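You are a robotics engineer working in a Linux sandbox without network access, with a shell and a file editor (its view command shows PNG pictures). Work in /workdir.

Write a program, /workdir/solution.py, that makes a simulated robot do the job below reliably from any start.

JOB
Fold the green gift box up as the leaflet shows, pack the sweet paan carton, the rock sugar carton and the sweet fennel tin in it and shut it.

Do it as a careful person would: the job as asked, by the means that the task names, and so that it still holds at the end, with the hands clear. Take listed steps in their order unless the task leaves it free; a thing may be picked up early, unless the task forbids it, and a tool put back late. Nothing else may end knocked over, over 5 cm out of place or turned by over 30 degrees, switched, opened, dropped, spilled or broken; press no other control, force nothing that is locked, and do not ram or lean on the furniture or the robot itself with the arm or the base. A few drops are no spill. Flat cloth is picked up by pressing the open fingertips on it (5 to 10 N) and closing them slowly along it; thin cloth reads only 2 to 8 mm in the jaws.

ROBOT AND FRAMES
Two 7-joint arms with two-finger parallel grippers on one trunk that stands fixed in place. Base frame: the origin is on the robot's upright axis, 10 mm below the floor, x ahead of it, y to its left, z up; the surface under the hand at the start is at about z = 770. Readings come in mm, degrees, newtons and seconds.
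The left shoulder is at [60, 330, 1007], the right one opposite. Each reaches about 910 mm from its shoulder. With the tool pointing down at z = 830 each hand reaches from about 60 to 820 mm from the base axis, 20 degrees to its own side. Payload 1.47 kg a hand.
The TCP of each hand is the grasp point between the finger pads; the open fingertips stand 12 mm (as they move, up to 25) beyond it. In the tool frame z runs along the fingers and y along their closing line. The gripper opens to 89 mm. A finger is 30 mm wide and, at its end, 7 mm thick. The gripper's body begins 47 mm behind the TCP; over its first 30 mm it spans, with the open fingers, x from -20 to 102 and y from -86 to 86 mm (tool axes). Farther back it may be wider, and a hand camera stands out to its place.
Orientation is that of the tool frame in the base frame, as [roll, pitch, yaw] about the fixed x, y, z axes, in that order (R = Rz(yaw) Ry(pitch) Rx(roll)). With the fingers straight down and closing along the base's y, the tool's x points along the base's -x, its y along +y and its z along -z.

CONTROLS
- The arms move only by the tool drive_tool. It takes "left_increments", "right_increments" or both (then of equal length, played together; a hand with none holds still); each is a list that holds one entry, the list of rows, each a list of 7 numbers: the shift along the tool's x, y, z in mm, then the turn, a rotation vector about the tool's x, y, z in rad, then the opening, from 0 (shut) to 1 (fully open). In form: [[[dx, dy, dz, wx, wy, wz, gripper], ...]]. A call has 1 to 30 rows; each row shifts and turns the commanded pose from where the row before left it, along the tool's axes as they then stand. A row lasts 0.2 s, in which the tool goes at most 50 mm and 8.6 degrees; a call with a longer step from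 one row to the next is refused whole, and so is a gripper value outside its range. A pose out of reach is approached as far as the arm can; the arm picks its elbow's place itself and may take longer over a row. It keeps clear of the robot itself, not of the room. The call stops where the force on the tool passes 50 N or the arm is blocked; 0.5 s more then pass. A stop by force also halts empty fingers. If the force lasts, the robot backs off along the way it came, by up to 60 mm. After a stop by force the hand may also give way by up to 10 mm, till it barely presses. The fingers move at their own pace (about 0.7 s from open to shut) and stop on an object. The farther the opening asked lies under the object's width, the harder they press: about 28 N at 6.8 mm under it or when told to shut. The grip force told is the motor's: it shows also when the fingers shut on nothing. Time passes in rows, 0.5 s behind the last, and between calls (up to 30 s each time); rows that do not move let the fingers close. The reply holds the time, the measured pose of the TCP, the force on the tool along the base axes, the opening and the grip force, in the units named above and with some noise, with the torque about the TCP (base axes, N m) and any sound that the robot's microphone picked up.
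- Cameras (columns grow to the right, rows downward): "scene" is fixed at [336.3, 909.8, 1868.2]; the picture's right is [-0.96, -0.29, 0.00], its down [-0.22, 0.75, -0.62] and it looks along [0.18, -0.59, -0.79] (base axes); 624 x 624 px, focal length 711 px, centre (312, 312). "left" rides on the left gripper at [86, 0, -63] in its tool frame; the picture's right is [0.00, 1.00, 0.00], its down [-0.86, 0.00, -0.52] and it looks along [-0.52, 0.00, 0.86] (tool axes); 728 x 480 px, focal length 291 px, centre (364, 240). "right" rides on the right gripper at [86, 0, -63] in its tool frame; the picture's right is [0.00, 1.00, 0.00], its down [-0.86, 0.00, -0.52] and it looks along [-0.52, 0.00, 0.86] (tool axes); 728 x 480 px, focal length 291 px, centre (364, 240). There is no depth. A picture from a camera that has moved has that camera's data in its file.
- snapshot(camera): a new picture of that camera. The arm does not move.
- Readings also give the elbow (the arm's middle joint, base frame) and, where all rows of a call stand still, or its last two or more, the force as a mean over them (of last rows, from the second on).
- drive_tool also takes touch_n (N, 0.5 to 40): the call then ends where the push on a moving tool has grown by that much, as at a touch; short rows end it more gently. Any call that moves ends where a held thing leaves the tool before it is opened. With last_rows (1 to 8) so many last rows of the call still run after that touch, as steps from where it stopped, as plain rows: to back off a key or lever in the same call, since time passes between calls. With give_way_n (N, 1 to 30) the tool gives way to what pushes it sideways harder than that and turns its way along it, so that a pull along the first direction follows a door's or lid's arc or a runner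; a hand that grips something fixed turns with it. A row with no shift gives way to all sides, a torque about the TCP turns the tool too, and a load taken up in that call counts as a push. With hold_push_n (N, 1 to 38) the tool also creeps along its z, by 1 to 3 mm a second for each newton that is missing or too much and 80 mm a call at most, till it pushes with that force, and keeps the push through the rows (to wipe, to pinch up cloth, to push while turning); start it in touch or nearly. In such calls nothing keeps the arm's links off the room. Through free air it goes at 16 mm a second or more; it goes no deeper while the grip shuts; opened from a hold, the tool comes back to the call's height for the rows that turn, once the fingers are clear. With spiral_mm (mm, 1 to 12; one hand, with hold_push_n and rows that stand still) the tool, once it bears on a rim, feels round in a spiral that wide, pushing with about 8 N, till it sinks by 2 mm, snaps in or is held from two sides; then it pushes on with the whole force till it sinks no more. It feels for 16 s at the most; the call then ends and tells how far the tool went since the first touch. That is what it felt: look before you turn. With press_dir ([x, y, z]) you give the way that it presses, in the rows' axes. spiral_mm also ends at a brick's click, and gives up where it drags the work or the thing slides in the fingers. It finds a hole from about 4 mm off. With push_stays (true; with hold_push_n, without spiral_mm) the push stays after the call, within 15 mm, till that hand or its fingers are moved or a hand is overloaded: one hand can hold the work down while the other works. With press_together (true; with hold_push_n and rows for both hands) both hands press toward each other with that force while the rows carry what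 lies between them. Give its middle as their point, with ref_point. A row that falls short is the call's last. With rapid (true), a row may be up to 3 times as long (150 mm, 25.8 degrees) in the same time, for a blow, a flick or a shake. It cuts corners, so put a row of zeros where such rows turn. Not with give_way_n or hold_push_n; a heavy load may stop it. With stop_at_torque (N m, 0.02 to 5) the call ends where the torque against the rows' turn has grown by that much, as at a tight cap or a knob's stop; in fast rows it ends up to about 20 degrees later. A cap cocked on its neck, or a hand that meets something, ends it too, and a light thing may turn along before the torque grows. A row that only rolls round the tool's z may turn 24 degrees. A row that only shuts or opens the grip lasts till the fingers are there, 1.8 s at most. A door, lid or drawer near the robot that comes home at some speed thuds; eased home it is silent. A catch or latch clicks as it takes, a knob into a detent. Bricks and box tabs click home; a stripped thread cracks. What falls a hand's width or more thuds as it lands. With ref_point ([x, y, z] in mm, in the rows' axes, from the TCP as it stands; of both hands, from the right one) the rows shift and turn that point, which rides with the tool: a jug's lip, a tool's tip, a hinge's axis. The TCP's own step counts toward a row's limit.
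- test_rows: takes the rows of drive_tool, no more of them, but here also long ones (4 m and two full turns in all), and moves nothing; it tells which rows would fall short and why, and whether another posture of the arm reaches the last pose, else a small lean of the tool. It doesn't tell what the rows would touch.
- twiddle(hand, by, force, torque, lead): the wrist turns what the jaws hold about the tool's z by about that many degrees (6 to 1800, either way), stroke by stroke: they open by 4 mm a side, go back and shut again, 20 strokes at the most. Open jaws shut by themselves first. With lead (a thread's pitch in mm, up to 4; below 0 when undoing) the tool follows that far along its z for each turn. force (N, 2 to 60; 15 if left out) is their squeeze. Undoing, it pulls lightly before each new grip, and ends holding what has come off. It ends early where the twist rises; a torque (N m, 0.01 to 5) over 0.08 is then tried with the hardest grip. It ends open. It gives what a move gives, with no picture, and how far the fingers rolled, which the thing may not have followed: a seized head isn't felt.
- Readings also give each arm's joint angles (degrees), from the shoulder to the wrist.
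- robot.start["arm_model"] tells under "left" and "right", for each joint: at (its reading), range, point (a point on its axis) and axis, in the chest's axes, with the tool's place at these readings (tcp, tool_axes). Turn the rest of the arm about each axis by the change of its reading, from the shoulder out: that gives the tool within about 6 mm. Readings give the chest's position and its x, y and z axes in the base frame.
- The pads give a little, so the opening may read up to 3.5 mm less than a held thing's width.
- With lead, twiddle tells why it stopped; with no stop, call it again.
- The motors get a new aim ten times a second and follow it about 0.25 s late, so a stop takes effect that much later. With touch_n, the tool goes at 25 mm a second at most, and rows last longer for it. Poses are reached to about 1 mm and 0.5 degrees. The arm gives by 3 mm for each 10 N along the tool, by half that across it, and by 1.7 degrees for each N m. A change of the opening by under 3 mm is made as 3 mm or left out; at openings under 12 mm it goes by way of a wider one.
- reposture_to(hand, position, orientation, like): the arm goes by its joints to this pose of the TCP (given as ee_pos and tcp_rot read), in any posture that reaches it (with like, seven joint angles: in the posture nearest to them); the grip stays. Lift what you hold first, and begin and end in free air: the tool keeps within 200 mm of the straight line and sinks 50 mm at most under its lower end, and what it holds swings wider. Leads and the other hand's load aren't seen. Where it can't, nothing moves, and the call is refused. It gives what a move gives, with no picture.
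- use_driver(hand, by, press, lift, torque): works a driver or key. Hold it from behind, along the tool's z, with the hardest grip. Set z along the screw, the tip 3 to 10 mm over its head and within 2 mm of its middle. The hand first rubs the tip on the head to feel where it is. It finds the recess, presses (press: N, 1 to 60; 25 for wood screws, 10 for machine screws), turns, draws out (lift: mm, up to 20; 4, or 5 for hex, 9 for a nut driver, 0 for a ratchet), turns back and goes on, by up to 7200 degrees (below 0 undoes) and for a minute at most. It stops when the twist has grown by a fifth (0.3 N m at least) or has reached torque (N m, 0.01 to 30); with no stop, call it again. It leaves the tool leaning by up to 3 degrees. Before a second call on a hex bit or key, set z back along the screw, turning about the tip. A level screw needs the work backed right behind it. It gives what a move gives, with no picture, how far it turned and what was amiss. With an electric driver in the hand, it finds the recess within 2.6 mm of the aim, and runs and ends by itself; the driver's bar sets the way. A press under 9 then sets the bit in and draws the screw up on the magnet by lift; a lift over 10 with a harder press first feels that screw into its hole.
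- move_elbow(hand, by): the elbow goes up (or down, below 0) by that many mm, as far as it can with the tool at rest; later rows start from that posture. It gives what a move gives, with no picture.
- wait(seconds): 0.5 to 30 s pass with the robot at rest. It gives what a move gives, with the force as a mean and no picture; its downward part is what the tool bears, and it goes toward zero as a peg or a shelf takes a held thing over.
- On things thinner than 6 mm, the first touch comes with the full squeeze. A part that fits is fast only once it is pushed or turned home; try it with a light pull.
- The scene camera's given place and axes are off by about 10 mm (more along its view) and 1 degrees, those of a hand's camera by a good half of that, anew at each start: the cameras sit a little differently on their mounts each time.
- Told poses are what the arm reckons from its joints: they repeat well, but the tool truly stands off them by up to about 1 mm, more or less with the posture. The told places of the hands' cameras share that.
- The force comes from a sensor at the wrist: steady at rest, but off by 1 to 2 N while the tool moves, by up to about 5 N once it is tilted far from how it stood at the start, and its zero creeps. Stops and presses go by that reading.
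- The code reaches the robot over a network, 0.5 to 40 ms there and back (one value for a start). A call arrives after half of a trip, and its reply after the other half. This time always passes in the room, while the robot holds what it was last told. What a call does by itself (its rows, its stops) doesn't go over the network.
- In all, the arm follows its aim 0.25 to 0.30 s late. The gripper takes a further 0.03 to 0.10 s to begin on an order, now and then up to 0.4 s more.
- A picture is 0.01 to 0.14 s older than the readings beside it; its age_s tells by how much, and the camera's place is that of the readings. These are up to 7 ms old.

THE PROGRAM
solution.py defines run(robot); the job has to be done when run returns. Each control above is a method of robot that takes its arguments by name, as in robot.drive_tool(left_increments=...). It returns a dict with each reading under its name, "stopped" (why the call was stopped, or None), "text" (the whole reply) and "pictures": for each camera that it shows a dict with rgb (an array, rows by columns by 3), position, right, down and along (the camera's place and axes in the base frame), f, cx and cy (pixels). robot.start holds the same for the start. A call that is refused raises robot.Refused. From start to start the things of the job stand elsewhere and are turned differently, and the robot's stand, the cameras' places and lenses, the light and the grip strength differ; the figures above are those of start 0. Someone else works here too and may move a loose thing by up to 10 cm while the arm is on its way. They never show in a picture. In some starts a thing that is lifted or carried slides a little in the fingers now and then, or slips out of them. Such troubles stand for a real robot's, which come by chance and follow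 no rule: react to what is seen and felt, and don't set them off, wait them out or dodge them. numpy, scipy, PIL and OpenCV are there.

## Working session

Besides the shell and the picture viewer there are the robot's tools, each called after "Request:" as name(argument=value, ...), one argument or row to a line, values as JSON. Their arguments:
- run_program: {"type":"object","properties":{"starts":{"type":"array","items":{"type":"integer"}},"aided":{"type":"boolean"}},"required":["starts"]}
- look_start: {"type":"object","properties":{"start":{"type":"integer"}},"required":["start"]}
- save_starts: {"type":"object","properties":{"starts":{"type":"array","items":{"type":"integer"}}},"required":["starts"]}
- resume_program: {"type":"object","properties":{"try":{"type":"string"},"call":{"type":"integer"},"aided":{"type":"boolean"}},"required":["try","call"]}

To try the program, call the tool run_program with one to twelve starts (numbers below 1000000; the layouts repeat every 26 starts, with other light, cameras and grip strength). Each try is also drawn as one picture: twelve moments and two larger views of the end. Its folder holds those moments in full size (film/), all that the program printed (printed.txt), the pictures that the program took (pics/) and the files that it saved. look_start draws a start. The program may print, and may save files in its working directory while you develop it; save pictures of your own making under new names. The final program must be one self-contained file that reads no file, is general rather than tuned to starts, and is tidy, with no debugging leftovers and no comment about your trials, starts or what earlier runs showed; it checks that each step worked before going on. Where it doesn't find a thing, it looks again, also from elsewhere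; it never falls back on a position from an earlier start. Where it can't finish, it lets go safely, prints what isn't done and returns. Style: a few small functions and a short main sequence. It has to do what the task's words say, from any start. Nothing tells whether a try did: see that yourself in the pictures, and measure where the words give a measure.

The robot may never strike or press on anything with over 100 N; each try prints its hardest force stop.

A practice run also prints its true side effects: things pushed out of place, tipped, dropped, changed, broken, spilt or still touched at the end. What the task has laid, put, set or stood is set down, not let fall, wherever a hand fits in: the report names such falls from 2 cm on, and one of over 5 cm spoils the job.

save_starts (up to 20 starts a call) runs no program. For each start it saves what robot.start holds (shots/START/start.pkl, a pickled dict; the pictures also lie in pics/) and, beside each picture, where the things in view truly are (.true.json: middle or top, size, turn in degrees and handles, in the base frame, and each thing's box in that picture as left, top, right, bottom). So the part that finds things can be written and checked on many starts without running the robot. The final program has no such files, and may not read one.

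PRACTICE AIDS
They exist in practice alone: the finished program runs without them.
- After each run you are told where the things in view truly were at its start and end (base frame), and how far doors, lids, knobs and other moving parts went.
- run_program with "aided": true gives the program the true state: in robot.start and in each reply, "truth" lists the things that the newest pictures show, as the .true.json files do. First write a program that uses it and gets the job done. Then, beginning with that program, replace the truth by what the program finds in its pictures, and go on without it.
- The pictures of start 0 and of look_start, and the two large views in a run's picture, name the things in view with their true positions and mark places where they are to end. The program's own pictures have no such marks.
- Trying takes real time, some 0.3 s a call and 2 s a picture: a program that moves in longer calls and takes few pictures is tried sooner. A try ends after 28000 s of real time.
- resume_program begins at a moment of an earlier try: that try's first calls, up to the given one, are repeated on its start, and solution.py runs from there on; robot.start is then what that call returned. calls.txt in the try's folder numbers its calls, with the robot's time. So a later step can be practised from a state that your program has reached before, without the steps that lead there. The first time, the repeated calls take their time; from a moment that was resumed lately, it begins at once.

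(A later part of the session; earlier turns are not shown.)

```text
truly, at the end (base frame, mm): green gift box inside top [478.0, 159.0, 758.0], turned 10.0 degrees; green gift box wall top middle [490.0, 90.0, 805.0], turned to 90.2 degrees (shut 90.0, open 0.0); green gift box front wall middle [490.0, 87.0, 781.0], turned to 89.4 degrees (shut 90.0, open 0.0); green gift box lid flap middle [488.0, 98.0, 786.0], turned to 87.2 degrees (shut 90.0, open 0.0); green gift box back wall middle [466.0, 229.0, 781.0], turned to 87.4 degrees (shut 90.0, open 0.0); green gift box inner wall middle [489.0, 94.0, 781.0], turned to 89.0 degrees (shut 90.0, open 0.0); green gift box right front ear middle [541.0, 99.0, 781.0], turned to 89.6 degrees (shut 90.0, open 0.0); green gift box lid middle [477.0, 165.0, 806.0], turned to 92.4 degrees (shut 90.0, open 0.0); green gift box left lid wing middle [401.0, 148.0, 787.0], turned to 88.1 degrees (shut 90.0, open 0.0); green gift box left side middle [397.0, 144.0, 781.0], turned to 89.3 degrees (shut 90.0, open 0.0); green gift box right lid wing middle [554.0, 175.0, 787.0], turned to 87.9 degrees (shut 90.0, open 0.0); green gift box right side middle [558.0, 171.0, 781.0], turned to 89.8 degrees (shut 90.0, open 0.0); sweets board middle [480.0, -204.0, 759.0], turned -174.0 degrees; steel cup of fennel seeds middle [766.0, -174.0, 775.0], turned -95.0 degrees; fresh betel leaf middle [766.0, 534.0, 759.0], its own corners [[737.0, 479.0, 759.0], [795.0, 481.0, 760.0], [775.0, 598.0, 759.0], [772.0, 598.0, 759.0]], 100% lying open; fresh betel leaf middle [838.0, 489.0, 760.0], its own corners [[804.0, 531.0, 760.0], [785.0, 483.0, 760.0], [841.0, 462.0, 760.0], [859.0, 509.0, 759.0]], 100% lying open
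truly, parts that move: green gift box back wall turns from 90 (shut) to 0 (open) degrees: -0 at the start, -0.8 to 90.5 on the way, 87.4 at the end; green gift box lid turns from 90 (shut) to 0 (open) degrees: 0 at the start, -0.5 to 92.4 on the way, 92.4 at the end; green gift box left lid wing turns from 90 (shut) to 0 (open) degrees: 0 at the start, 0 to 159.9 on the way, 88.1 at the end; green gift box left back ear turns from 90 (shut) to 0 (open) degrees: 0 at the start, -39.2 to 170.2 on the way, 89.4 at the end; green gift box lid flap turns from 90 (shut) to 0 (open) degrees: 0 at the start, 0 to 107.1 on the way, 87.2 at the end; green gift box right lid wing turns from 90 (shut) to 0 (open) degrees: 0 at the start, 0 to 158.2 on the way, 87.9 at the end; green gift box right back ear turns from 90 (shut) to 0 (open) degrees: 0 at the start, -25.5 to 167.9 on the way, 89.4 at the end; green gift box left side turns from 90 (shut) to 0 (open) degrees: -0 at the start, -0 to 149.6 on the way, 89.3 at the end
The gift box is folded, packed and shut.

start 116: the program ran to its end; ended at 676 s after 359 calls; force stops 0; side effects: none; picture: runs/062_start116/film.png
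truly, at the start (base frame, mm): green gift box middle [584.0, 288.0, 753.0], turned 6.0 degrees; sweet paan carton middle [560.0, -171.0, 770.0], turned 152.0 degrees; green gift box inside top [583.0, 290.0, 755.0], turned 6.0 degrees; rock sugar carton middle [612.0, -105.0, 770.0], turned 152.0 degrees; sweet fennel tin middle [512.0, -63.0, 770.0], turned 152.0 degrees; sweets board middle [548.0, -119.0, 756.0], turned 152.0 degrees; green gift box left front ear middle [487.0, 181.0, 753.0], turned to -0.0 degrees (shut 90.0, open 0.0); green gift box left side middle [478.0, 278.0, 753.0], turned to -0.0 degrees (shut 90.0, open 0.0); green gift box left back ear middle [469.0, 373.0, 753.0], turned to 0.0 degrees (shut 90.0, open 0.0); green gift box front wall middle [593.0, 192.0, 753.0], turned to -0.0 degrees (shut 90.0, open 0.0); green gift box wall top middle [596.0, 164.0, 753.0], turned to -0.0 degrees (shut 90.0, open 0.0); green gift box inner wall middle [598.0, 137.0, 753.0], turned to 0.0 degrees (shut 90.0, open 0.0); green gift box back wall middle [574.0, 384.0, 753.0], turned to -0.0 degrees (shut 90.0, open 0.0); green gift box left lid wing middle [470.0, 468.0, 753.0], turned to 0.0 degrees (shut 90.0, open 0.0); green gift box right front ear middle [699.0, 201.0, 753.0], turned to -0.0 degrees (shut 90.0, open 0.0); green gift box right side middle [689.0, 298.0, 753.0], turned to -0.0 degrees (shut 90.0, open 0.0)
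truly, at the end (base frame, mm): green gift box wall top middle [490.0, 78.0, 802.0], turned to 91.4 degrees (shut 90.0, open 0.0); green gift box lid flap middle [488.0, 86.0, 785.0], turned to 88.0 degrees (shut 90.0, open 0.0); green gift box front wall middle [490.0, 75.0, 778.0], turned to 89.4 degrees (shut 90.0, open 0.0); green gift box inner wall middle [489.0, 82.0, 778.0], turned to 87.8 degrees (shut 90.0, open 0.0); green gift box back wall middle [465.0, 217.0, 778.0], turned to 87.3 degrees (shut 90.0, open 0.0); green gift box right front ear middle [541.0, 87.0, 778.0], turned to 89.6 degrees (shut 90.0, open 0.0); green gift box lid middle [477.0, 152.0, 804.0], turned to 91.5 degrees (shut 90.0, open 0.0); sweets board middle [548.0, -119.0, 756.0], turned 152.0 degrees; green gift box left lid wing middle [402.0, 136.0, 785.0], turned to 90.9 degrees (shut 90.0, open 0.0); green gift box left side middle [397.0, 131.0, 778.0], turned to 89.4 degrees (shut 90.0, open 0.0); green gift box right lid wing middle [553.0, 163.0, 785.0], turned to 88.7 degrees (shut 90.0, open 0.0); green gift box right side middle [558.0, 160.0, 778.0], turned to 89.6 degrees (shut 90.0, open 0.0); steel cup of fennel seeds middle [810.0, -53.0, 772.0], turned -88.0 degrees
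truly, parts that move: green gift box left front ear turns from 90 (shut) to 0 (open) degrees: -0 at the start, -30.2 to 167.4 on the way, 89.6 at the end; green gift box left side turns from 90 (shut) to 0 (open) degrees: -0 at the start, -0 to 147.4 on the way, 89.4 at the end; green gift box left back ear turns from 90 (shut) to 0 (open) degrees: 0 at the start, -30.2 to 169.7 on the way, 89.4 at the end; green gift box front wall turns from 90 (shut) to 0 (open) degrees: -0 at the start, -0 to 90.6 on the way, 89.4 at the end; green gift box wall top turns from 90 (shut) to 0 (open) degrees: -0 at the start, -0 to 92.8 on the way, 91.4 at the end; green gift box inner wall turns from 90 (shut) to 0 (open) degrees: 0 at the start, 0 to 122.1 on the way, 87.8 at the end; green gift box back wall turns from 90 (shut) to 0 (open) degrees: -0 at the start, -0.8 to 90.5 on the way, 87.3 at the end; green gift box left lid wing turns from 90 (shut) to 0 (open) degrees: 0 at the start, 0 to 164 on the way, 90.9 at the end
The gift box is folded, packed and shut.

start 119: the program ran to its end; ended at 742 s after 393 calls; force stops 0; side effects: none; picture: runs/062_start119/film.png
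truly, at the start (base frame, mm): green gift box middle [566.0, 304.0, 757.0], turned -173.0 degrees; sweet paan carton middle [496.0, -298.0, 774.0], turned 121.0 degrees; green gift box inside top [566.0, 302.0, 759.0], turned -173.0 degrees; rock sugar carton middle [574.0, -269.0, 774.0], turned 121.0 degrees; sweet fennel tin middle [510.0, -182.0, 774.0], turned 121.0 degrees; green gift box right lid wing middle [494.0, 104.0, 757.0], turned to 0.0 degrees (shut 90.0, open 0.0); green gift box right back ear middle [472.0, 196.0, 757.0], turned to 0.0 degrees (shut 90.0, open 0.0); green gift box lid middle [589.0, 118.0, 757.0], turned to 0.0 degrees (shut 90.0, open 0.0); green gift box back wall middle [578.0, 209.0, 757.0], turned to -0.0 degrees (shut 90.0, open 0.0); green gift box right side middle [461.0, 291.0, 757.0], turned to -0.0 degrees (shut 90.0, open 0.0); green gift box lid flap middle [599.0, 32.0, 757.0], turned to 0.0 degrees (shut 90.0, open 0.0); green gift box left lid wing middle [684.0, 127.0, 757.0], turned to 0.0 degrees (shut 90.0, open 0.0); sweets board middle [512.0, -248.0, 760.0], turned 121.0 degrees; green gift box left back ear middle [683.0, 222.0, 757.0], turned to 0.0 degrees (shut 90.0, open 0.0); green gift box right front ear middle [449.0, 388.0, 757.0], turned to -0.0 degrees (shut 90.0, open 0.0); green gift box front wall middle [554.0, 400.0, 757.0], turned to -0.0 degrees (shut 90.0, open 0.0)
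truly, at the end (base frame, mm): green gift box inside top [479.0, 149.0, 759.0], turned 10.0 degrees; green gift box wall top middle [491.0, 80.0, 806.0], turned to 91.4 degrees (shut 90.0, open 0.0); green gift box front wall middle [492.0, 77.0, 782.0], turned to 89.4 degrees (shut 90.0, open 0.0); green gift box lid flap middle [490.0, 88.0, 787.0], turned to 87.3 degrees (shut 90.0, open 0.0); green gift box inner wall middle [491.0, 84.0, 782.0], turned to 87.8 degrees (shut 90.0, open 0.0); green gift box back wall middle [467.0, 219.0, 782.0], turned to 87.4 degrees (shut 90.0, open 0.0); green gift box right front ear middle [543.0, 89.0, 782.0], turned to 89.6 degrees (shut 90.0, open 0.0); green gift box lid middle [478.0, 155.0, 807.0], turned to 92.3 degrees (shut 90.0, open 0.0); green gift box left lid wing middle [403.0, 138.0, 788.0], turned to 90.0 degrees (shut 90.0, open 0.0); green gift box left side middle [399.0, 133.0, 782.0], turned to 89.5 degrees (shut 90.0, open 0.0); green gift box right lid wing middle [555.0, 165.0, 788.0], turned to 89.2 degrees (shut 90.0, open 0.0); green gift box right side middle [560.0, 162.0, 782.0], turned to 89.9 degrees (shut 90.0, open 0.0); sweets board middle [512.0, -248.0, 760.0], turned 121.0 degrees; steel cup of fennel seeds middle [804.0, -81.0, 776.0], turned -88.0 degrees; fresh betel leaf middle [725.0, 622.0, 760.0], its own corners [[703.0, 565.0, 760.0], [760.0, 572.0, 760.0], [727.0, 687.0, 760.0], [724.0, 687.0, 760.0]], 100% lying open
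truly, parts that move: green gift box right lid wing turns from 90 (shut) to 0 (open) degrees: 0 at the start, 0 to 160.8 on the way, 89.2 at the end; green gift box right back ear turns from 90 (shut) to 0 (open) degrees: 0 at the start, -33 to 167 on the way, 89.4 at the end; green gift box lid turns from 90 (shut) to 0 (open) degrees: 0 at the start, -0.2 to 92.3 on the way, 92.3 at the end; green gift box back wall turns from 90 (shut) to 0 (open) degrees: -0 at the start, -0.6 to 90.5 on the way, 87.4 at the end; green gift box right side turns from 90 (shut) to 0 (open) degrees: -0 at the start, -0 to 148.1 on the way, 89.9 at the end; green gift box lid flap turns from 90 (shut) to 0 (open) degrees: 0 at the start, 0 to 104.4 on the way, 87.3 at the end; green gift box left lid wing turns from 90 (shut) to 0 (open) degrees: 0 at the start, 0 to 162.3 on the way, 90 at the end; green gift box left back ear turns from 90 (shut) to 0 (open) degrees: 0 at the start, -23.6 to 168 on the way, 89.4 at the end
The gift box is folded, packed and shut.

start 120: the program ran to its end; ended at 664 s after 349 calls; force stops 0; side effects: none; picture: runs/062_start120/film.png
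truly, at the start (base frame, mm): green gift box middle [549.0, 304.0, 754.0], turned -102.0 degrees; sweet paan carton middle [628.0, -7.0, 771.0], turned -141.0 degrees; green gift box inside top [551.0, 304.0, 755.0], turned -102.0 degrees; rock sugar carton middle [589.0, 67.0, 770.0], turned -141.0 degrees; sweet fennel tin middle [511.0, -9.0, 770.0], turned -141.0 degrees; sweets board middle [576.0, 3.0, 756.0], turned -141.0 degrees; green gift box right front ear middle [431.0, 221.0, 754.0], turned to -0.0 degrees (shut 90.0, open 0.0); green gift box inner wall middle [401.0, 336.0, 754.0], turned to 0.0 degrees (shut 90.0, open 0.0); green gift box wall top middle [428.0, 331.0, 754.0], turned to -0.0 degrees (shut 90.0, open 0.0); green gift box front wall middle [455.0, 325.0, 754.0], turned to -0.0 degrees (shut 90.0, open 0.0); green gift box right side middle [527.0, 201.0, 754.0], turned to -0.0 degrees (shut 90.0, open 0.0); green gift box right back ear middle [620.0, 181.0, 754.0], turned to 0.0 degrees (shut 90.0, open 0.0); green gift box left front ear middle [476.0, 429.0, 754.0], turned to -0.0 degrees (shut 90.0, open 0.0); green gift box left side middle [571.0, 408.0, 754.0], turned to -0.0 degrees (shut 90.0, open 0.0); green gift box back wall middle [643.0, 284.0, 754.0], turned to -0.0 degrees (shut 90.0, open 0.0); green gift box right lid wing middle [715.0, 171.0, 754.0], turned to 0.0 degrees (shut 90.0, open 0.0)
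truly, at the end (base frame, mm): green gift box inside top [443.0, 155.0, 755.0], turned 10.0 degrees; green gift box wall top middle [456.0, 86.0, 803.0], turned to 90.8 degrees (shut 90.0, open 0.0); green gift box front wall middle [456.0, 83.0, 778.0], turned to 89.4 degrees (shut 90.0, open 0.0); green gift box lid flap middle [454.0, 94.0, 782.0], turned to 86.9 degrees (shut 90.0, open 0.0); green gift box inner wall middle [455.0, 90.0, 778.0], turned to 88.4 degrees (shut 90.0, open 0.0); green gift box back wall middle [431.0, 225.0, 778.0], turned to 87.4 degrees (shut 90.0, open 0.0); green gift box right front ear middle [507.0, 95.0, 778.0], turned to 89.6 degrees (shut 90.0, open 0.0); green gift box lid middle [442.0, 160.0, 802.0], turned to 92.8 degrees (shut 90.0, open 0.0); green gift box left lid wing middle [367.0, 144.0, 784.0], turned to 90.2 degrees (shut 90.0, open 0.0); sweets board middle [576.0, 3.0, 756.0], turned -141.0 degrees; green gift box left side middle [363.0, 139.0, 778.0], turned to 89.4 degrees (shut 90.0, open 0.0); green gift box right lid wing middle [519.0, 171.0, 784.0], turned to 87.9 degrees (shut 90.0, open 0.0); green gift box right side middle [524.0, 168.0, 778.0], turned to 90.0 degrees (shut 90.0, open 0.0); steel cup of fennel seeds middle [798.0, 52.0, 772.0], turned -84.0 degrees
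truly, parts that move: green gift box right front ear turns from 90 (shut) to 0 (open) degrees: -0 at the start, -46.3 to 166.4 on the way, 89.6 at the end; green gift box inner wall turns from 90 (shut) to 0 (open) degrees: 0 at the start, 0 to 121.9 on the way, 88.4 at the end; green gift box wall top turns from 90 (shut) to 0 (open) degrees: -0 at the start, -0 to 92.3 on the way, 90.8 at the end; green gift box front wall turns from 90 (shut) to 0 (open) degrees: -0 at the start, -0 to 90.6 on the way, 89.4 at the end; green gift box right side turns from 90 (shut) to 0 (open) degrees: -0 at the start, -0 to 151.3 on the way, 90 at the end; green gift box right back ear turns from 90 (shut) to 0 (open) degrees: 0 at the start, -46.3 to 167.6 on the way, 89.4 at the end; green gift box left front ear turns from 90 (shut) to 0 (open) degrees: -0 at the start, -27.9 to 171.4 on the way, 89.6 at the end; green gift box left side turns from 90 (shut) to 0 (open) degrees: -0 at the start, -0 to 146.9 on the way, 89.4 at the end
The gift box is folded, packed and shut.

start 123: the program ran to its end; ended at 641 s after 334 calls; force stops 0; side effects: none; picture: runs/062_start123/film.png
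truly, at the start (base frame, mm): green gift box middle [640.0, 165.0, 761.0], turned 41.0 degrees; sweet paan carton middle [504.0, -178.0, 778.0], turned -7.0 degrees; green gift box inside top [639.0, 166.0, 763.0], turned 41.0 degrees; rock sugar carton middle [479.0, -257.0, 778.0], turned -7.0 degrees; sweet fennel tin middle [587.0, -260.0, 778.0], turned -7.0 degrees; green gift box left back ear middle [497.0, 168.0, 761.0], turned to 0.0 degrees (shut 90.0, open 0.0); green gift box left lid wing middle [443.0, 246.0, 761.0], turned to 0.0 degrees (shut 90.0, open 0.0); sweets board middle [534.0, -222.0, 764.0], turned -7.0 degrees; green gift box left side middle [560.0, 95.0, 761.0], turned to -0.0 degrees (shut 90.0, open 0.0); green gift box back wall middle [577.0, 238.0, 761.0], turned to -0.0 degrees (shut 90.0, open 0.0); green gift box lid middle [517.0, 306.0, 761.0], turned to 0.0 degrees (shut 90.0, open 0.0); green gift box lid flap middle [461.0, 371.0, 761.0], turned to 0.0 degrees (shut 90.0, open 0.0); green gift box left front ear middle [624.0, 22.0, 761.0], turned to -0.0 degrees (shut 90.0, open 0.0); green gift box right lid wing middle [587.0, 371.0, 761.0], turned to 0.0 degrees (shut 90.0, open 0.0); green gift box right back ear middle [657.0, 307.0, 761.0], turned to 0.0 degrees (shut 90.0, open 0.0); green gift box front wall middle [703.0, 92.0, 761.0], turned to -0.0 degrees (shut 90.0, open 0.0)
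truly, at the end (base frame, mm): green gift box inside top [475.0, 147.0, 763.0], turned 11.0 degrees; green gift box wall top middle [488.0, 78.0, 810.0], turned to 90.6 degrees (shut 90.0, open 0.0); green gift box front wall middle [488.0, 75.0, 786.0], turned to 89.4 degrees (shut 90.0, open 0.0); green gift box inner wall middle [487.0, 82.0, 786.0], turned to 88.6 degrees (shut 90.0, open 0.0); green gift box lid flap middle [486.0, 86.0, 787.0], turned to 86.3 degrees (shut 90.0, open 0.0); green gift box back wall middle [461.0, 217.0, 786.0], turned to 87.9 degrees (shut 90.0, open 0.0); green gift box right front ear middle [539.0, 88.0, 786.0], turned to 89.6 degrees (shut 90.0, open 0.0); green gift box left back ear middle [409.0, 203.0, 786.0], turned to 89.4 degrees (shut 90.0, open 0.0); green gift box lid middle [474.0, 152.0, 809.0], turned to 93.5 degrees (shut 90.0, open 0.0); green gift box left lid wing middle [398.0, 136.0, 790.0], turned to 88.2 degrees (shut 90.0, open 0.0); green gift box left side middle [395.0, 131.0, 786.0], turned to 89.4 degrees (shut 90.0, open 0.0); green gift box right lid wing middle [550.0, 164.0, 790.0], turned to 88.5 degrees (shut 90.0, open 0.0); green gift box right side middle [555.0, 161.0, 786.0], turned to 89.7 degrees (shut 90.0, open 0.0); sweets board middle [533.0, -221.0, 764.0], turned -7.0 degrees; fresh betel leaf middle [764.0, 570.0, 764.0], its own corners [[739.0, 513.0, 764.0], [797.0, 519.0, 764.0], [768.0, 635.0, 764.0], [764.0, 635.0, 764.0]], 100% lying open
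truly, parts that move: green gift box left back ear turns from 90 (shut) to 0 (open) degrees: 0 at the start, -39.8 to 169.2 on the way, 89.4 at the end; green gift box left lid wing turns from 90 (shut) to 0 (open) degrees: 0 at the start, 0 to 158.8 on the way, 88.2 at the end; green gift box left side turns from 90 (shut) to 0 (open) degrees: -0 at the start, -0 to 149.7 on the way, 89.4 at the end; green gift box back wall turns from 90 (shut) to 0 (open) degrees: -0 at the start, -0.7 to 90.5 on the way, 87.9 at the end; green gift box lid turns from 90 (shut) to 0 (open) degrees: 0 at the start, -0.3 to 93.5 on the way, 93.5 at the end; green gift box lid flap turns from 90 (shut) to 0 (open) degrees: 0 at the start, 0 to 104.1 on the way, 86.3 at the end; green gift box left front ear turns from 90 (shut) to 0 (open) degrees: -0 at the start, -39.8 to 168.2 on the way, 89.6 at the end; green gift box right lid wing turns from 90 (shut) to 0 (open) degrees: 0 at the start, 0 to 159.8 on the way, 88.5 at the end
The gift box is folded, packed and shut.

start 127: the program ran to its end; ended at 725 s after 353 calls; force stops 0; side effects: none; picture: runs/062_start127/film.png
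truly, at the start (base frame, mm): green gift box middle [618.0, 381.0, 761.0], turned 29.0 degrees; sweet paan carton middle [564.0, 47.0, 778.0], turned -180.0 degrees; green gift box inside top [617.0, 383.0, 762.0], turned 29.0 degrees; rock sugar carton middle [578.0, 129.0, 777.0], turned -180.0 degrees; sweet fennel tin middle [470.0, 119.0, 777.0], turned -180.0 degrees; sweets board middle [528.0, 87.0, 763.0], turned -180.0 degrees; green gift box left lid wing middle [443.0, 503.0, 761.0], turned to 0.0 degrees (shut 90.0, open 0.0); green gift box left back ear middle [479.0, 415.0, 761.0], turned to 0.0 degrees (shut 90.0, open 0.0); green gift box lid middle [529.0, 546.0, 761.0], turned to 0.0 degrees (shut 90.0, open 0.0); green gift box back wall middle [572.0, 466.0, 761.0], turned to -0.0 degrees (shut 90.0, open 0.0); green gift box left side middle [525.0, 331.0, 761.0], turned to -0.0 degrees (shut 90.0, open 0.0); green gift box left front ear middle [571.0, 245.0, 761.0], turned to -0.0 degrees (shut 90.0, open 0.0); green gift box lid flap middle [487.0, 622.0, 761.0], turned to 0.0 degrees (shut 90.0, open 0.0); green gift box right lid wing middle [611.0, 594.0, 761.0], turned to 0.0 degrees (shut 90.0, open 0.0); green gift box right back ear middle [665.0, 516.0, 761.0], turned to 0.0 degrees (shut 90.0, open 0.0); green gift box inner wall middle [690.0, 248.0, 761.0], turned to 0.0 degrees (shut 90.0, open 0.0)
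truly, at the end (base frame, mm): green gift box inside top [468.0, 273.0, 762.0], turned -1.0 degrees; green gift box wall top middle [466.0, 203.0, 810.0], turned to 90.4 degrees (shut 90.0, open 0.0); green gift box front wall middle [466.0, 199.0, 786.0], turned to 89.4 degrees (shut 90.0, open 0.0); green gift box inner wall middle [467.0, 206.0, 786.0], turned to 88.8 degrees (shut 90.0, open 0.0); green gift box lid flap middle [467.0, 211.0, 787.0], turned to 86.0 degrees (shut 90.0, open 0.0); sweets board middle [528.0, 87.0, 763.0], turned -180.0 degrees; green gift box back wall middle [469.0, 344.0, 786.0], turned to 87.5 degrees (shut 90.0, open 0.0); green gift box right back ear middle [523.0, 339.0, 786.0], turned to 89.4 degrees (shut 90.0, open 0.0); green gift box lid middle [468.0, 278.0, 809.0], turned to 93.6 degrees (shut 90.0, open 0.0); green gift box left lid wing middle [391.0, 277.0, 790.0], turned to 89.8 degrees (shut 90.0, open 0.0); green gift box left side middle [386.0, 272.0, 786.0], turned to 89.6 degrees (shut 90.0, open 0.0); green gift box right lid wing middle [545.0, 274.0, 790.0], turned to 89.1 degrees (shut 90.0, open 0.0); green gift box right side middle [549.0, 270.0, 786.0], turned to 89.9 degrees (shut 90.0, open 0.0); fresh betel leaf middle [754.0, 714.0, 764.0], its own corners [[732.0, 657.0, 764.0], [789.0, 665.0, 764.0], [755.0, 779.0, 764.0], [752.0, 779.0, 764.0]], 100% lying open; steel cup of fennel seeds middle [842.0, 12.0, 779.0], turned -88.0 degrees
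truly, parts that move: green gift box left lid wing turns from 90 (shut) to 0 (open) degrees: 0 at the start, 0 to 161.8 on the way, 89.8 at the end; green gift box left back ear turns from 90 (shut) to 0 (open) degrees: 0 at the start, -28.2 to 172 on the way, 89.4 at the end; green gift box lid turns from 90 (shut) to 0 (open) degrees: 0 at the start, -0.5 to 93.6 on the way, 93.6 at the end; green gift box back wall turns from 90 (shut) to 0 (open) degrees: -0 at the start, -1 to 90.6 on the way, 87.5 at the end; green gift box left side turns from 90 (shut) to 0 (open) degrees: -0 at the start, -0 to 146.9 on the way, 89.6 at the end; green gift box left front ear turns from 90 (shut) to 0 (open) degrees: -0 at the start, -28.3 to 167 on the way, 89.6 at the end; green gift box lid flap turns from 90 (shut) to 0 (open) degrees: 0 at the start, 0 to 102.2 on the way, 86 at the end; green gift box right lid wing turns from 90 (shut) to 0 (open) degrees: 0 at the start, 0 to 160.6 on the way, 89.1 at the end
The gift box is folded, packed and shut.

start 130: the program ran to its end; ended at 661 s after 349 calls; force stops 0; side effects: none; picture: runs/062_start130/film.png
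truly, at the start (base frame, mm): green gift box middle [576.0, 217.0, 771.0], turned 59.0 degrees; sweet paan carton middle [433.0, -111.0, 788.0], turned 23.0 degrees; green gift box inside top [574.0, 218.0, 773.0], turned 59.0 degrees; rock sugar carton middle [451.0, -192.0, 788.0], turned 23.0 degrees; sweet fennel tin middle [547.0, -142.0, 788.0], turned 23.0 degrees; green gift box left back ear middle [439.0, 174.0, 771.0], turned to 0.0 degrees (shut 90.0, open 0.0); green gift box left lid wing middle [363.0, 232.0, 771.0], turned to 0.0 degrees (shut 90.0, open 0.0); green gift box left side middle [521.0, 125.0, 771.0], turned to -0.0 degrees (shut 90.0, open 0.0); green gift box back wall middle [493.0, 266.0, 771.0], turned to -0.0 degrees (shut 90.0, open 0.0); sweets board middle [481.0, -134.0, 774.0], turned 23.0 degrees; green gift box lid middle [415.0, 312.0, 771.0], turned to -0.0 degrees (shut 90.0, open 0.0); green gift box left front ear middle [605.0, 76.0, 771.0], turned to -0.0 degrees (shut 90.0, open 0.0); green gift box lid flap middle [340.0, 356.0, 771.0], turned to 0.0 degrees (shut 90.0, open 0.0); green gift box right back ear middle [547.0, 357.0, 771.0], turned to 0.0 degrees (shut 90.0, open 0.0); green gift box right lid wing middle [461.0, 396.0, 771.0], turned to 0.0 degrees (shut 90.0, open 0.0); green gift box front wall middle [658.0, 168.0, 771.0], turned to -0.0 degrees (shut 90.0, open 0.0)
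truly, at the end (base frame, mm): green gift box middle [477.0, 146.0, 771.0], turned 9.0 degrees; green gift box inside top [477.0, 148.0, 773.0], turned 9.0 degrees; green gift box wall top middle [489.0, 78.0, 820.0], turned to 92.2 degrees (shut 90.0, open 0.0); green gift box front wall middle [489.0, 75.0, 796.0], turned to 89.4 degrees (shut 90.0, open 0.0); green gift box lid flap middle [487.0, 87.0, 799.0], turned to 86.6 degrees (shut 90.0, open 0.0); green gift box inner wall middle [488.0, 82.0, 796.0], turned to 87.0 degrees (shut 90.0, open 0.0); green gift box back wall middle [466.0, 218.0, 796.0], turned to 87.4 degrees (shut 90.0, open 0.0); green gift box right front ear middle [540.0, 87.0, 796.0], turned to 89.6 degrees (shut 90.0, open 0.0); sweets board middle [481.0, -134.0, 774.0], turned 23.0 degrees; green gift box lid middle [476.0, 153.0, 820.0], turned to 93.0 degrees (shut 90.0, open 0.0); green gift box left lid wing middle [401.0, 138.0, 801.0], turned to 89.4 degrees (shut 90.0, open 0.0); green gift box left side middle [397.0, 133.0, 796.0], turned to 89.6 degrees (shut 90.0, open 0.0); green gift box right lid wing middle [553.0, 163.0, 801.0], turned to 89.4 degrees (shut 90.0, open 0.0); green gift box right side middle [558.0, 159.0, 796.0], turned to 89.9 degrees (shut 90.0, open 0.0)
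truly, parts that move: green gift box left back ear turns from 90 (shut) to 0 (open) degrees: 0 at the start, -27.9 to 167.5 on the way, 89.4 at the end; green gift box left lid wing turns from 90 (shut) to 0 (open) degrees: 0 at the start, 0 to 160.9 on the way, 89.4 at the end; green gift box left side turns from 90 (shut) to 0 (open) degrees: -0 at the start, -0 to 146.8 on the way, 89.6 at the end; green gift box back wall turns from 90 (shut) to 0 (open) degrees: -0 at the start, -0.7 to 90.5 on the way, 87.4 at the end; green gift box lid turns from 90 (shut) to 0 (open) degrees: -0 at the start, -0.3 to 93 on the way, 93 at the end; green gift box left front ear turns from 90 (shut) to 0 (open) degrees: -0 at the start, -27.9 to 167.2 on the way, 89.6 at the end; green gift box lid flap turns from 90 (shut) to 0 (open) degrees: 0 at the start, 0 to 103.3 on the way, 86.6 at the end; green gift box right back ear turns from 90 (shut) to 0 (open) degrees: 0 at the start, -27.9 to 166.7 on the way, 89.4 at the end
The gift box is folded, packed and shut.

start 131: the program ran to its end; ended at 688 s after 369 calls; force stops 0; side effects: none; picture: runs/062_start131/film.png
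truly, at the start (base frame, mm): green gift box middle [548.0, 305.0, 763.0], turned -68.0 degrees; sweet paan carton middle [632.0, -113.0, 780.0], turned 171.0 degrees; green gift box inside top [550.0, 305.0, 764.0], turned -68.0 degrees; rock sugar carton middle [660.0, -35.0, 779.0], turned 171.0 degrees; sweet fennel tin middle [551.0, -27.0, 779.0], turned 171.0 degrees; green gift box inner wall middle [408.0, 248.0, 763.0], turned to -0.0 degrees (shut 90.0, open 0.0); green gift box wall top middle [433.0, 258.0, 763.0], turned to -0.0 degrees (shut 90.0, open 0.0); green gift box front wall middle [459.0, 269.0, 763.0], turned to -0.0 degrees (shut 90.0, open 0.0); green gift box left front ear middle [418.0, 367.0, 763.0], turned to -0.0 degrees (shut 90.0, open 0.0); green gift box right front ear middle [498.0, 170.0, 763.0], turned to -0.0 degrees (shut 90.0, open 0.0); green gift box left side middle [509.0, 403.0, 763.0], turned to -0.0 degrees (shut 90.0, open 0.0); sweets board middle [603.0, -68.0, 765.0], turned 171.0 degrees; green gift box right side middle [588.0, 206.0, 763.0], turned to -0.0 degrees (shut 90.0, open 0.0); green gift box back wall middle [638.0, 341.0, 763.0], turned to -0.0 degrees (shut 90.0, open 0.0); green gift box left back ear middle [598.0, 439.0, 763.0], turned to 0.0 degrees (shut 90.0, open 0.0); green gift box right back ear middle [677.0, 242.0, 763.0], turned to 0.0 degrees (shut 90.0, open 0.0)
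truly, at the end (base frame, mm): green gift box middle [490.0, 134.0, 763.0], turned 10.0 degrees; green gift box inside top [490.0, 136.0, 764.0], turned 10.0 degrees; green gift box wall top middle [502.0, 67.0, 812.0], turned to 91.6 degrees (shut 90.0, open 0.0); green gift box front wall middle [503.0, 64.0, 787.0], turned to 89.4 degrees (shut 90.0, open 0.0); green gift box lid flap middle [501.0, 75.0, 790.0], turned to 86.3 degrees (shut 90.0, open 0.0); green gift box inner wall middle [501.0, 71.0, 787.0], turned to 87.6 degrees (shut 90.0, open 0.0); green gift box back wall middle [477.0, 206.0, 787.0], turned to 87.4 degrees (shut 90.0, open 0.0); green gift box right front ear middle [554.0, 76.0, 787.0], turned to 89.6 degrees (shut 90.0, open 0.0); green gift box lid middle [489.0, 141.0, 811.0], turned to 93.3 degrees (shut 90.0, open 0.0); sweets board middle [586.0, -106.0, 765.0], turned -171.0 degrees; green gift box left lid wing middle [413.0, 125.0, 792.0], turned to 89.3 degrees (shut 90.0, open 0.0); green gift box left side middle [409.0, 120.0, 787.0], turned to 89.5 degrees (shut 90.0, open 0.0); green gift box right lid wing middle [565.0, 152.0, 792.0], turned to 88.4 degrees (shut 90.0, open 0.0); green gift box right side middle [570.0, 149.0, 787.0], turned to 89.7 degrees (shut 90.0, open 0.0); steel cup of fennel seeds middle [852.0, -42.0, 781.0], turned -88.0 degrees
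truly, parts that move: green gift box inner wall turns from 90 (shut) to 0 (open) degrees: -0 at the start, -0 to 121.8 on the way, 87.6 at the end; green gift box wall top turns from 90 (shut) to 0 (open) degrees: -0 at the start, -0 to 93.1 on the way, 91.6 at the end; green gift box front wall turns from 90 (shut) to 0 (open) degrees: -0 at the start, -0 to 90.6 on the way, 89.4 at the end; green gift box left front ear turns from 90 (shut) to 0 (open) degrees: -0 at the start, -47.7 to 170 on the way, 89.6 at the end; green gift box right front ear turns from 90 (shut) to 0 (open) degrees: -0 at the start, -30.9 to 166.6 on the way, 89.6 at the end; green gift box left side turns from 90 (shut) to 0 (open) degrees: -0 at the start, -0 to 151.7 on the way, 89.5 at the end; green gift box right side turns from 90 (shut) to 0 (open) degrees: -0 at the start, -0 to 147.6 on the way, 89.7 at the end; green gift box back wall turns from 90 (shut) to 0 (open) degrees: -0 at the start, -0.9 to 90.5 on the way, 87.4 at the end
The gift box is folded, packed and shut.
```

```bash
cd /workdir; ls runs | tail -12; ls runs/062_start131 runs/062_start131/pics runs/062_start131/film; cat runs/062_start131/printed.txt; wc -l runs/062_start131/calls.txt
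```

```text
061_start75
061_start83
062_start108
062_start111
062_start112
062_start116
062_start119
062_start120
062_start123
062_start127
062_start130
062_start131
runs/062_start131:
calls.txt
film
film.png
pics
printed.txt
solution.py

runs/062_start131/film:
00_0s.png
01_23s.png
02_64s.png
03_87s.png
04_125s.png
05_158s.png
06_227s.png
07_285s.png
08_393s.png
09_487s.png
10_633s.png
11_688s.png

runs/062_start131/pics:
000_left.json
000_left.png
000_right.json
000_right.png
000_scene.json
000_scene.png
007_left.json
007_left.png
008_right.json
008_right.png
017_left.json
017_left.png
020_left.json
020_left.png
022_left.json
022_left.png
026_right.json
026_right.png
038_left.json
038_left.png
039_right.json
039_right.png
078_left.json
078_left.png
079_right.json
079_right.png
090_left.json
090_left.png
091_right.json
091_right.png
127_left.json
127_left.png
128_right.json
128_right.png
139_left.json
139_left.png
140_right.json
140_right.png
151_left.json
151_left.png
152_right.json
152_right.png
212_left.json
212_left.png
213_right.json
213_right.png
223_left.json
223_left.png
224_right.json
224_right.png
234_left.json
234_left.png
235_right.json
235_right.png
248_left.json
248_left.png
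249_right.json
249_right.png
259_left.json
259_left.png
260_right.json
260_right.png
294_left.json
294_left.png
295_right.json
295_right.png
314_left.json
314_left.png
315_right.json
315_right.png
326_left.json
326_left.png
327_right.json
327_right.png
338_left.json
338_left.png
339_right.json
339_right.png
341_right.json
341_right.png
344_right.json
344_right.png
357_left.json
357_left.png
358_right.json
358_right.png
360_right.json
360_right.png
363_right.json
363_right.png
376_left.json
376_left.png
377_right.json
377_right.png
379_right.json
379_right.png
382_right.json
382_right.png
395_left.json
395_left.png
396_right.json
396_right.png
418_left.json
418_left.png
419_right.json
419_right.png
The gift box is folded, packed and shut.
369 runs/062_start131/calls.txt
```

```bash
cd /workdir; cat solution.py | sed -n 1,420p
```

```text
"""Folds the gift box, packs the three sweets in it and shuts it."""
from collections import namedtuple

import cv2
import numpy as np
from scipy.ndimage import map_coordinates
from scipy.optimize import least_squares, minimize
from scipy.spatial.transform import Rotation

UP = np.array([0.0, 0.0, 1.0])
FULL = 88.9        # widest opening of the jaws
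THICK = 5.7        # a finger's thickness at its end
WRIST = 247.0      # from the TCP back to the wrist
TABLE = 770.0      # the table's rough height, till it is felt


class Trouble(Exception):
    """A step didn't work and can't be put right."""


# ---------------------------------------------------------------- geometry


def vec(*values):
    return np.array(values, float)


def unit(v):
    return np.asarray(v, float) / np.linalg.norm(v)


def sin(degrees):
    return np.sin(np.radians(degrees))


def cos(degrees):
    return np.cos(np.radians(degrees))


def wrap(degrees, period=360):
    return (degrees + period / 2) % period - period / 2


def toward(azimuth):
    return vec(cos(azimuth), sin(azimuth), 0)


def azimuth_of(v):
    return np.degrees(np.arctan2(v[1], v[0]))


def turn(axis, degrees):
    return Rotation.from_rotvec(np.radians(degrees) * np.asarray(axis, float)).as_matrix()


def tool(camera, lean=0, to=0):
    """Fingers down, the camera at one azimuth, the wrist leaning to another."""
    return turn(toward(to + 90), lean) @ turn(UP, camera) @ np.diag([1.0, -1, -1])


def finger_length(opening):
    """How far the fingertips stand beyond the TCP."""
    return np.sqrt(55 ** 2 - (opening / 2 - 9) ** 2) - 29.9


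class Pose(namedtuple("Pose", "place axes opening")):
    def moved(self, shift):
        return self._replace(place=self.place + shift)


def tips_at(point, axes, opening=0):
    """The pose that puts the middle between the fingertips at a point."""
    return Pose(point - axes[:, 2] * finger_length(opening), axes, opening)


def steps(a, b, stride, swing):
    """Poses from a to b, no more than stride (mm) and swing (degrees) apart."""
    spin = Rotation.from_matrix(a.axes.T @ b.axes).as_rotvec(degrees=True)
    count = max(1, int(np.ceil(max(np.linalg.norm(b.place - a.place) / stride, np.linalg.norm(spin) / swing))))
    return [Pose(a.place + (b.place - a.place) * t, a.axes @ turn(spin, t), a.opening + (b.opening - a.opening) * t)
            for t in np.arange(1, count + 1) / count]


def row(a, b):
    spin = Rotation.from_matrix(a.axes.T @ b.axes).as_rotvec()
    return [float(v) for v in (*a.axes.T @ (b.place - a.place), *spin, np.clip(b.opening / FULL, 0, 1))]


# ---------------------------------------------------------------- the hands


class Hand:
    """One arm: keeps its commanded pose and moves it by position or by force."""

    def __init__(self, robot, name, readings):
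        self.robot, self.name, self.readings = robot, name, readings
        self.side = 1 if name == "left" else -1
        self.model = {key: np.array(value, float) for key, value in readings["arm_model"][name].items()}
        self.chest = vec(*readings["chest position"])
        self.shoulder = self.chest + self.model["point"][0]
        self.aim, self.mate, self.clicks = self.pose, None, 0
        self.mount = np.zeros(6)    # how the camera sits off its told place: shift and turn
        self.white = None           # the camera's colour cast

    def read(self, what):
        return np.array(self.readings[f"{self.name}_{what}"], float)

    @property
    def pose(self):
        axes = Rotation.from_euler("xyz", self.read("tcp_rot"), degrees=True).as_matrix()
        return Pose(self.read("ee_pos"), axes, min(FULL, float(self.read("width"))))

    @property
    def tips(self):
        place, axes, opening = self.pose
        return place + axes[:, 2] * finger_length(opening)

    @property
    def force(self):
        return self.read("ft_force")

    @property
    def grips(self):
        return self.read("grip_force") > 2

    def span(self, *points):
        return max(np.linalg.norm((point - self.shoulder)[:2]) for point in points)

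    def kinematics(self, joints):
        """The TCP, the tool's axes and the Jacobian at these joint angles."""
        axes, shift, points, spins = np.eye(3), self.chest, [], []
        for axis, point, change in zip(self.model["axis"], self.model["point"], joints - self.model["at"]):
            points.append(axes @ point + shift)
            spins.append(axes @ axis)
            axes = axes @ turn(unit(axis), change)
            shift = points[-1] - axes @ point
        tcp = axes @ self.model["tcp"] + shift
        return tcp, axes @ self.model["tool_axes"].T, np.hstack([np.cross(spins, tcp - points), spins]).T

    def posture(self, pose):
        """Joint angles that reach a pose with the elbow up."""
        heading = azimuth_of(pose.place - WRIST * pose.axes[:, 2] - self.shoulder)
        joints = vec(-self.side * heading, 20, 0, 100, 0, 50, self.side * wrap(azimuth_of(pose.axes[:, 0]) - heading))
        for _ in range(25):
            tcp, axes, jacobian = self.kinematics(joints)
            miss = np.r_[(pose.place - tcp) / 300, Rotation.from_matrix(pose.axes @ axes.T).as_rotvec()]
            jacobian[:3] /= 300
            jacobian[:, 2] = 0
            change = np.degrees(jacobian.T @ np.linalg.solve(jacobian @ jacobian.T + 1e-3 * np.eye(6), miss))
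            joints += change * 15 / max(15, abs(change).max())
        return joints

    def give(self, force):
        """How far the command has to lead the tool for it to push with this force."""
        levers = self.kinematics(self.read("joint angles"))[2][:3] / 1000
        return levers * vec(2.13, 1.13, 0, 0.76, 0, 2.1, 0) @ levers.T @ force + 0.24 * force

    def sync(self):
        self.aim = self.pose._replace(opening=self.aim.opening)

    def go(self, *poses, stride=35, swing=8, **options):
        """Passes through the poses; tells whether it got to the last."""
        path = [self.aim]
        for pose in poses:
            path += steps(path[-1], pose, stride, swing)
        for first in range(0, len(path) - 1, 30):
            part = path[first:first + 31]
            rows = [row(a, b) for a, b in zip(part, part[1:])]
            reply = self.robot.drive_tool(**{f"{self.name}_increments": [rows]}, **options)
            self.readings.update(reply)
            self.aim = part[-1]
            self.clicks += reply["text"].count("click")
            if reply["stopped"] or "out of reach" in reply["text"]:
                self.sync()
                if reply["stopped"]:
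                    self.mate.sync()
                return False
        return True

    def shift(self, by, **options):
        return self.go(self.aim.moved(by), **options)

    def wait(self, seconds):
        self.go(*[self.aim] * round(5 * seconds - 2))

    def reposture(self, pose):
        self.readings.update(self.robot.reposture_to(
            hand=self.name, position=pose.place.tolist(), like=self.posture(pose).tolist(),
            orientation=Rotation.from_matrix(pose.axes).as_euler("xyz", degrees=True).tolist()))
        self.sync()

    def press(self, force, tries=7):
        """Advances till the tool pushes with about this force; tells whether it does."""
        goal = self.aim._replace(place=self.pose.place + self.give(force))
        for _ in range(tries):
            self.go(goal, stride=4)
            missing = 1 + self.force @ force / (force @ force)
            if missing < 0.25:
                return True
            goal = self.aim.moved(min(missing, 1) * self.give(force))
        return False

    def ease_off(self, height=80):
        """Takes the push away and rises."""
        slack = self.aim._replace(place=self.pose.place)
        self.go(slack, slack.moved(10 * UP), slack.moved(height * UP))

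    def jaws_to(self, opening):
        """Opens or shuts the jaws on the spot; gives the width they come to."""
        self.go(*[self.aim._replace(opening=opening)] * 3)
        return self.pose.opening

    def hover(self, point, camera=15, lean=18, height=210):
        """Goes to where the camera overlooks a point, in the arm's usual posture."""
        pose = tips_at(point + height * UP + (18 - lean) * height / 70 * toward(camera) - 20 * toward(camera),
                       tool(camera, lean, camera + 180))
        span = (pose.place - WRIST * pose.axes[:, 2] - self.shoulder) * [1, 1, 0]
        pose = pose.moved(unit(span) * np.clip(np.linalg.norm(span), 300, 650) - span)
        if self.aim.axes[:, 0] @ pose.axes[:, 0] > -0.7:
            self.go(pose, pose, pose)
        if abs(self.posture(pose) - self.read("joint angles")).max() > 45:
            self.reposture(pose)
            self.jaws_to(0)
        self.sync()


# ---------------------------------------------------------------- seeing

CELL = 4.0    # mesh of the plan, a grid of places on the table
PLAN = np.stack(np.meshgrid(np.arange(-200, 1200, CELL), np.arange(-600, 950, CELL)), -1)
Colour = namedtuple("Colour", "hue spread saturation")
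GREEN, TAN = Colour(142, 42, 0.18), Colour(28, 32, 0.08)
PINK, BLUE, ORANGE = Colour(338, 26, 0.16), Colour(214, 22, 0.3), Colour(31, 16, 0.42)


def at_height(points, z):
    points = np.asarray(points, float)
    return np.concatenate([points, np.full_like(points[..., :1], z)], -1)


def sample(image, pixels):
    return map_coordinates(image.astype(np.float32), [pixels[..., 1], pixels[..., 0]], order=1)


def painted(polygons, shape):
    image = np.zeros(shape[:2], np.uint8)
    for polygon in polygons:
        cv2.fillPoly(image, [np.round(polygon).astype(np.int32)], 1)
    return image


def grown(mask, by):
    return cv2.dilate(mask.astype(np.uint8), np.ones((2 * by + 1, 2 * by + 1), np.uint8))


def closed(mask, by):
    return 1 - grown(1 - grown(mask, by), by)


class View:
    """A picture from a hand's camera."""

    def __init__(self, hand, picture=None):
        picture = picture or hand.robot.snapshot(camera=hand.name)["pictures"][hand.name]
        self.hand, self.place = hand, vec(*picture["position"])
        self.axes = np.array([picture[key] for key in ("right", "down", "along")], float).T
        self.focal, self.middle = picture["f"], vec(picture["cx"], picture["cy"]) - 0.5
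        rgb = cv2.GaussianBlur(np.asarray(picture["rgb"], np.float32) / 255, (0, 0), 0.8)
        if hand.white is None:
            hand.white = np.median(rgb[rgb.min(2) >= np.percentile(rgb.min(2), 80)], 0)
        self.hsv = cv2.cvtColor(rgb / hand.white, cv2.COLOR_RGB2HSV)
        down, right = (np.indices(rgb.shape[:2]) - self.middle[::-1, None, None]) / self.focal
        beside_jaws = (down < 0.12) | (abs(right) > hand.pose.opening / 200 + down - 0.03)
        self.clear = beside_jaws | (abs(right) < hand.pose.opening / 260) & (down < 0.65)

    def project(self, points):
        mount = self.hand.mount
        local = ((points - self.place) @ self.axes - mount[:3]) @ turn(mount[3:], 1)
        return self.focal * local[..., :2] / np.maximum(local[..., 2:], 20) + self.middle

    def mask(self, colour):
        hue, saturation, value = self.hsv.transpose(2, 0, 1)
        return (abs(wrap(hue - colour.hue)) < colour.spread) & (saturation > colour.saturation) & (value > 0.06)

    def patterned(self):
        shade = np.log(self.hsv[..., 2] + 0.2)
        return cv2.medianBlur((np.hypot(*np.gradient(shade)) > 0.025).astype(np.uint8), 21) > 0

    def plan(self, mask, z):
        """A mask as seen from straight above: 1 where it is set, -1 where not, 0 where unseen."""
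        return sample((2.0 * mask - 1) * self.clear, self.project(at_height(PLAN, z)))


class Thing:
    """Something of known shape and colour, placed by matching its outline to pictures."""

    def __init__(self, name, colour):
        self.name, self.colour = name, colour
        self.state = {"x": 0.0, "y": 0.0, "z": 0.0, "yaw": 0.0}

    @property
    def centre(self):
        return vec(*(self.state[key] for key in "xyz"))

    @property
    def yaw(self):
        return self.state["yaw"]

    def point(self, x, y, z=0):
        return self.centre + turn(UP, self.yaw) @ vec(x, y, z)

    def along(self, outline):
        """Points along an outline in its frame."""
        corners = np.array([self.point(x, y) for x, y in outline])
        return np.linspace(corners, np.roll(corners, 1, 0), 12).reshape(-1, 3)

    def holds(self, other, half_length, half_width):
        return np.all(abs((other.centre - self.centre) @ turn(UP, self.yaw))[:2] < (half_length, half_width))

    def mask(self, view):
        return view.mask(self.colour)

    def search(self, views, zone=True):
        """Takes the best matching place in a zone of the plan; gives the match, 1 at best."""
        self.state.update(x=0, y=0, yaw=0)
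        faces = self.faces(self.centre + 1000 * UP)
        plan = np.clip(sum(view.plan(self.mask(view), faces[0][0, 2]) for view in views), -1, 1) * zone
        half = int(max(np.hypot(*face[:, :2].T).max() for face in faces) / CELL) + 5
        matches = []
        for yaw in range(0, 360, 6):
            shape = painted([(face @ turn(UP, -yaw))[:, :2] / CELL + half for face in faces], (2 * half + 1,) * 2)
            rim = grown(shape, 4) - grown(shape, 1)
            template = (0.6 * shape / shape.sum() - 0.4 * rim / rim.sum()).astype(np.float32)
            _, match, _, (column, line) = cv2.minMaxLoc(cv2.matchTemplate(plan, template, cv2.TM_CCORR))
            matches.append((match, *PLAN[line + half, column + half], yaw))
        match, x, y, yaw = max(matches)
        self.state.update(x=x, y=y, yaw=yaw)
        return match

    def edge_pixels(self, view):
        """Points along all edges of all faces in a picture, and the normals there."""
        faces = self.faces(view.place)
        first = view.project(np.vstack(faces))
        span = view.project(np.vstack([np.roll(face, 1, 0) for face in faces])) - first
        normals = span[:, ::-1] * [1, -1] / (np.hypot(*span.T)[:, None] + 1e-9)
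        pixels = first[:, None] + np.linspace(0.1, 0.9, 9)[:, None] * span[:, None]
        return pixels.reshape(-1, 2), normals.repeat(9, 0)

    def silhouette(self, view):
        return painted([view.project(face) for face in self.faces(view.place)], view.clear.shape)

    def sightings(self, view, reach):
        """Where the picture shows the outline, within so many pixels of where it is expected."""
        pixels, normals = self.edge_pixels(view)
        shape = closed(self.silhouette(view), 2)
        outward = sample(shape, pixels - 3 * normals) - sample(shape, pixels + 3 * normals)
        normals = normals * np.sign(outward)[:, None]
        lines = pixels[:, None] + np.arange(0.5 - reach, reach)[:, None] * normals[:, None]
        inside = sample(self.mask(view), lines)
        expected = (abs(outward) > 0.9) & (sample(view.clear, lines).min(1) > 0.9)
        seen = expected & (inside[:, 0] > 0.5) & (inside[:, -1] < 0.5)
        found = pixels + (inside.sum(1) - reach)[:, None] * normals
        return seen, found[seen], normals[seen], expected.sum()

    def fit(self, views, slack, hands=()):
        """Adjusts the values named in slack, and these hands' camera mounts; gives the share of outline seen."""
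        before = np.r_[[self.state[key] for key in slack], [v for hand in hands for v in hand.mount], 0]
        spread = np.r_[list(slack.values()), [5, 5, 5, 0.6, 0.6, 0.6] * len(hands), 0.5]

        def misses(change):
            values = before + change * spread
            self.state.update(zip(slack, values))
            for hand, mount in zip(hands, values[len(slack):-1].reshape(-1, 6)):
                hand.mount = mount
            gaps = np.concatenate([((self.edge_pixels(view)[0][seen] - found) * normals).sum(1) + values[-1]
                                   for view, (seen, found, normals, _) in zip(views, sighted)])
            return np.r_[0.5 * gaps / (1 + (6 * gaps / reach) ** 2) ** 0.3, change]

        change = np.zeros(len(before))
        for reach in (16, 10, 6, 4):
            sighted = [self.sightings(view, reach) for view in views]
            change = least_squares(misses, change, max_nfev=5).x
            misses(change)
        return sum(s[0].sum() for s in sighted) / max(20, sum(s[3] for s in sighted))


class Block(Thing):
    """An upright prism: a carton, the tin or the board."""

    def __init__(self, name, colour, outline, height):
        super().__init__(name, colour)
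        self.outline, self.height = outline, height

    def faces(self, _eye):
        top = np.array([self.point(x, y, self.height) for x, y in self.outline])
        foot = top - self.height * UP
        return [top] + [np.array([top[i - 1], top[i], foot[i], foot[i - 1]]) for i in range(len(top))]


class Sweet(Block):
    """It is gripped along its y; slot is its place in the box."""

    def __init__(self, name, colour, outline, slot):
        super().__init__(name, colour, outline, 20.5)
        self.slot, self.width, self.round = slot, 2 * max(y for _, y in outline), len(outline) > 4

    def mask(self, view):
        return closed(cv2.medianBlur(view.mask(self.colour).astype(np.uint8), 3), 3)


class Board(Block):
    def mask(self, view):
        return view.mask(TAN) | view.mask(PINK) | view.mask(BLUE)


def mirrored(*half):
    return [*half, *[(-x, y) for x, y in half[::-1]]]


def panels():
```

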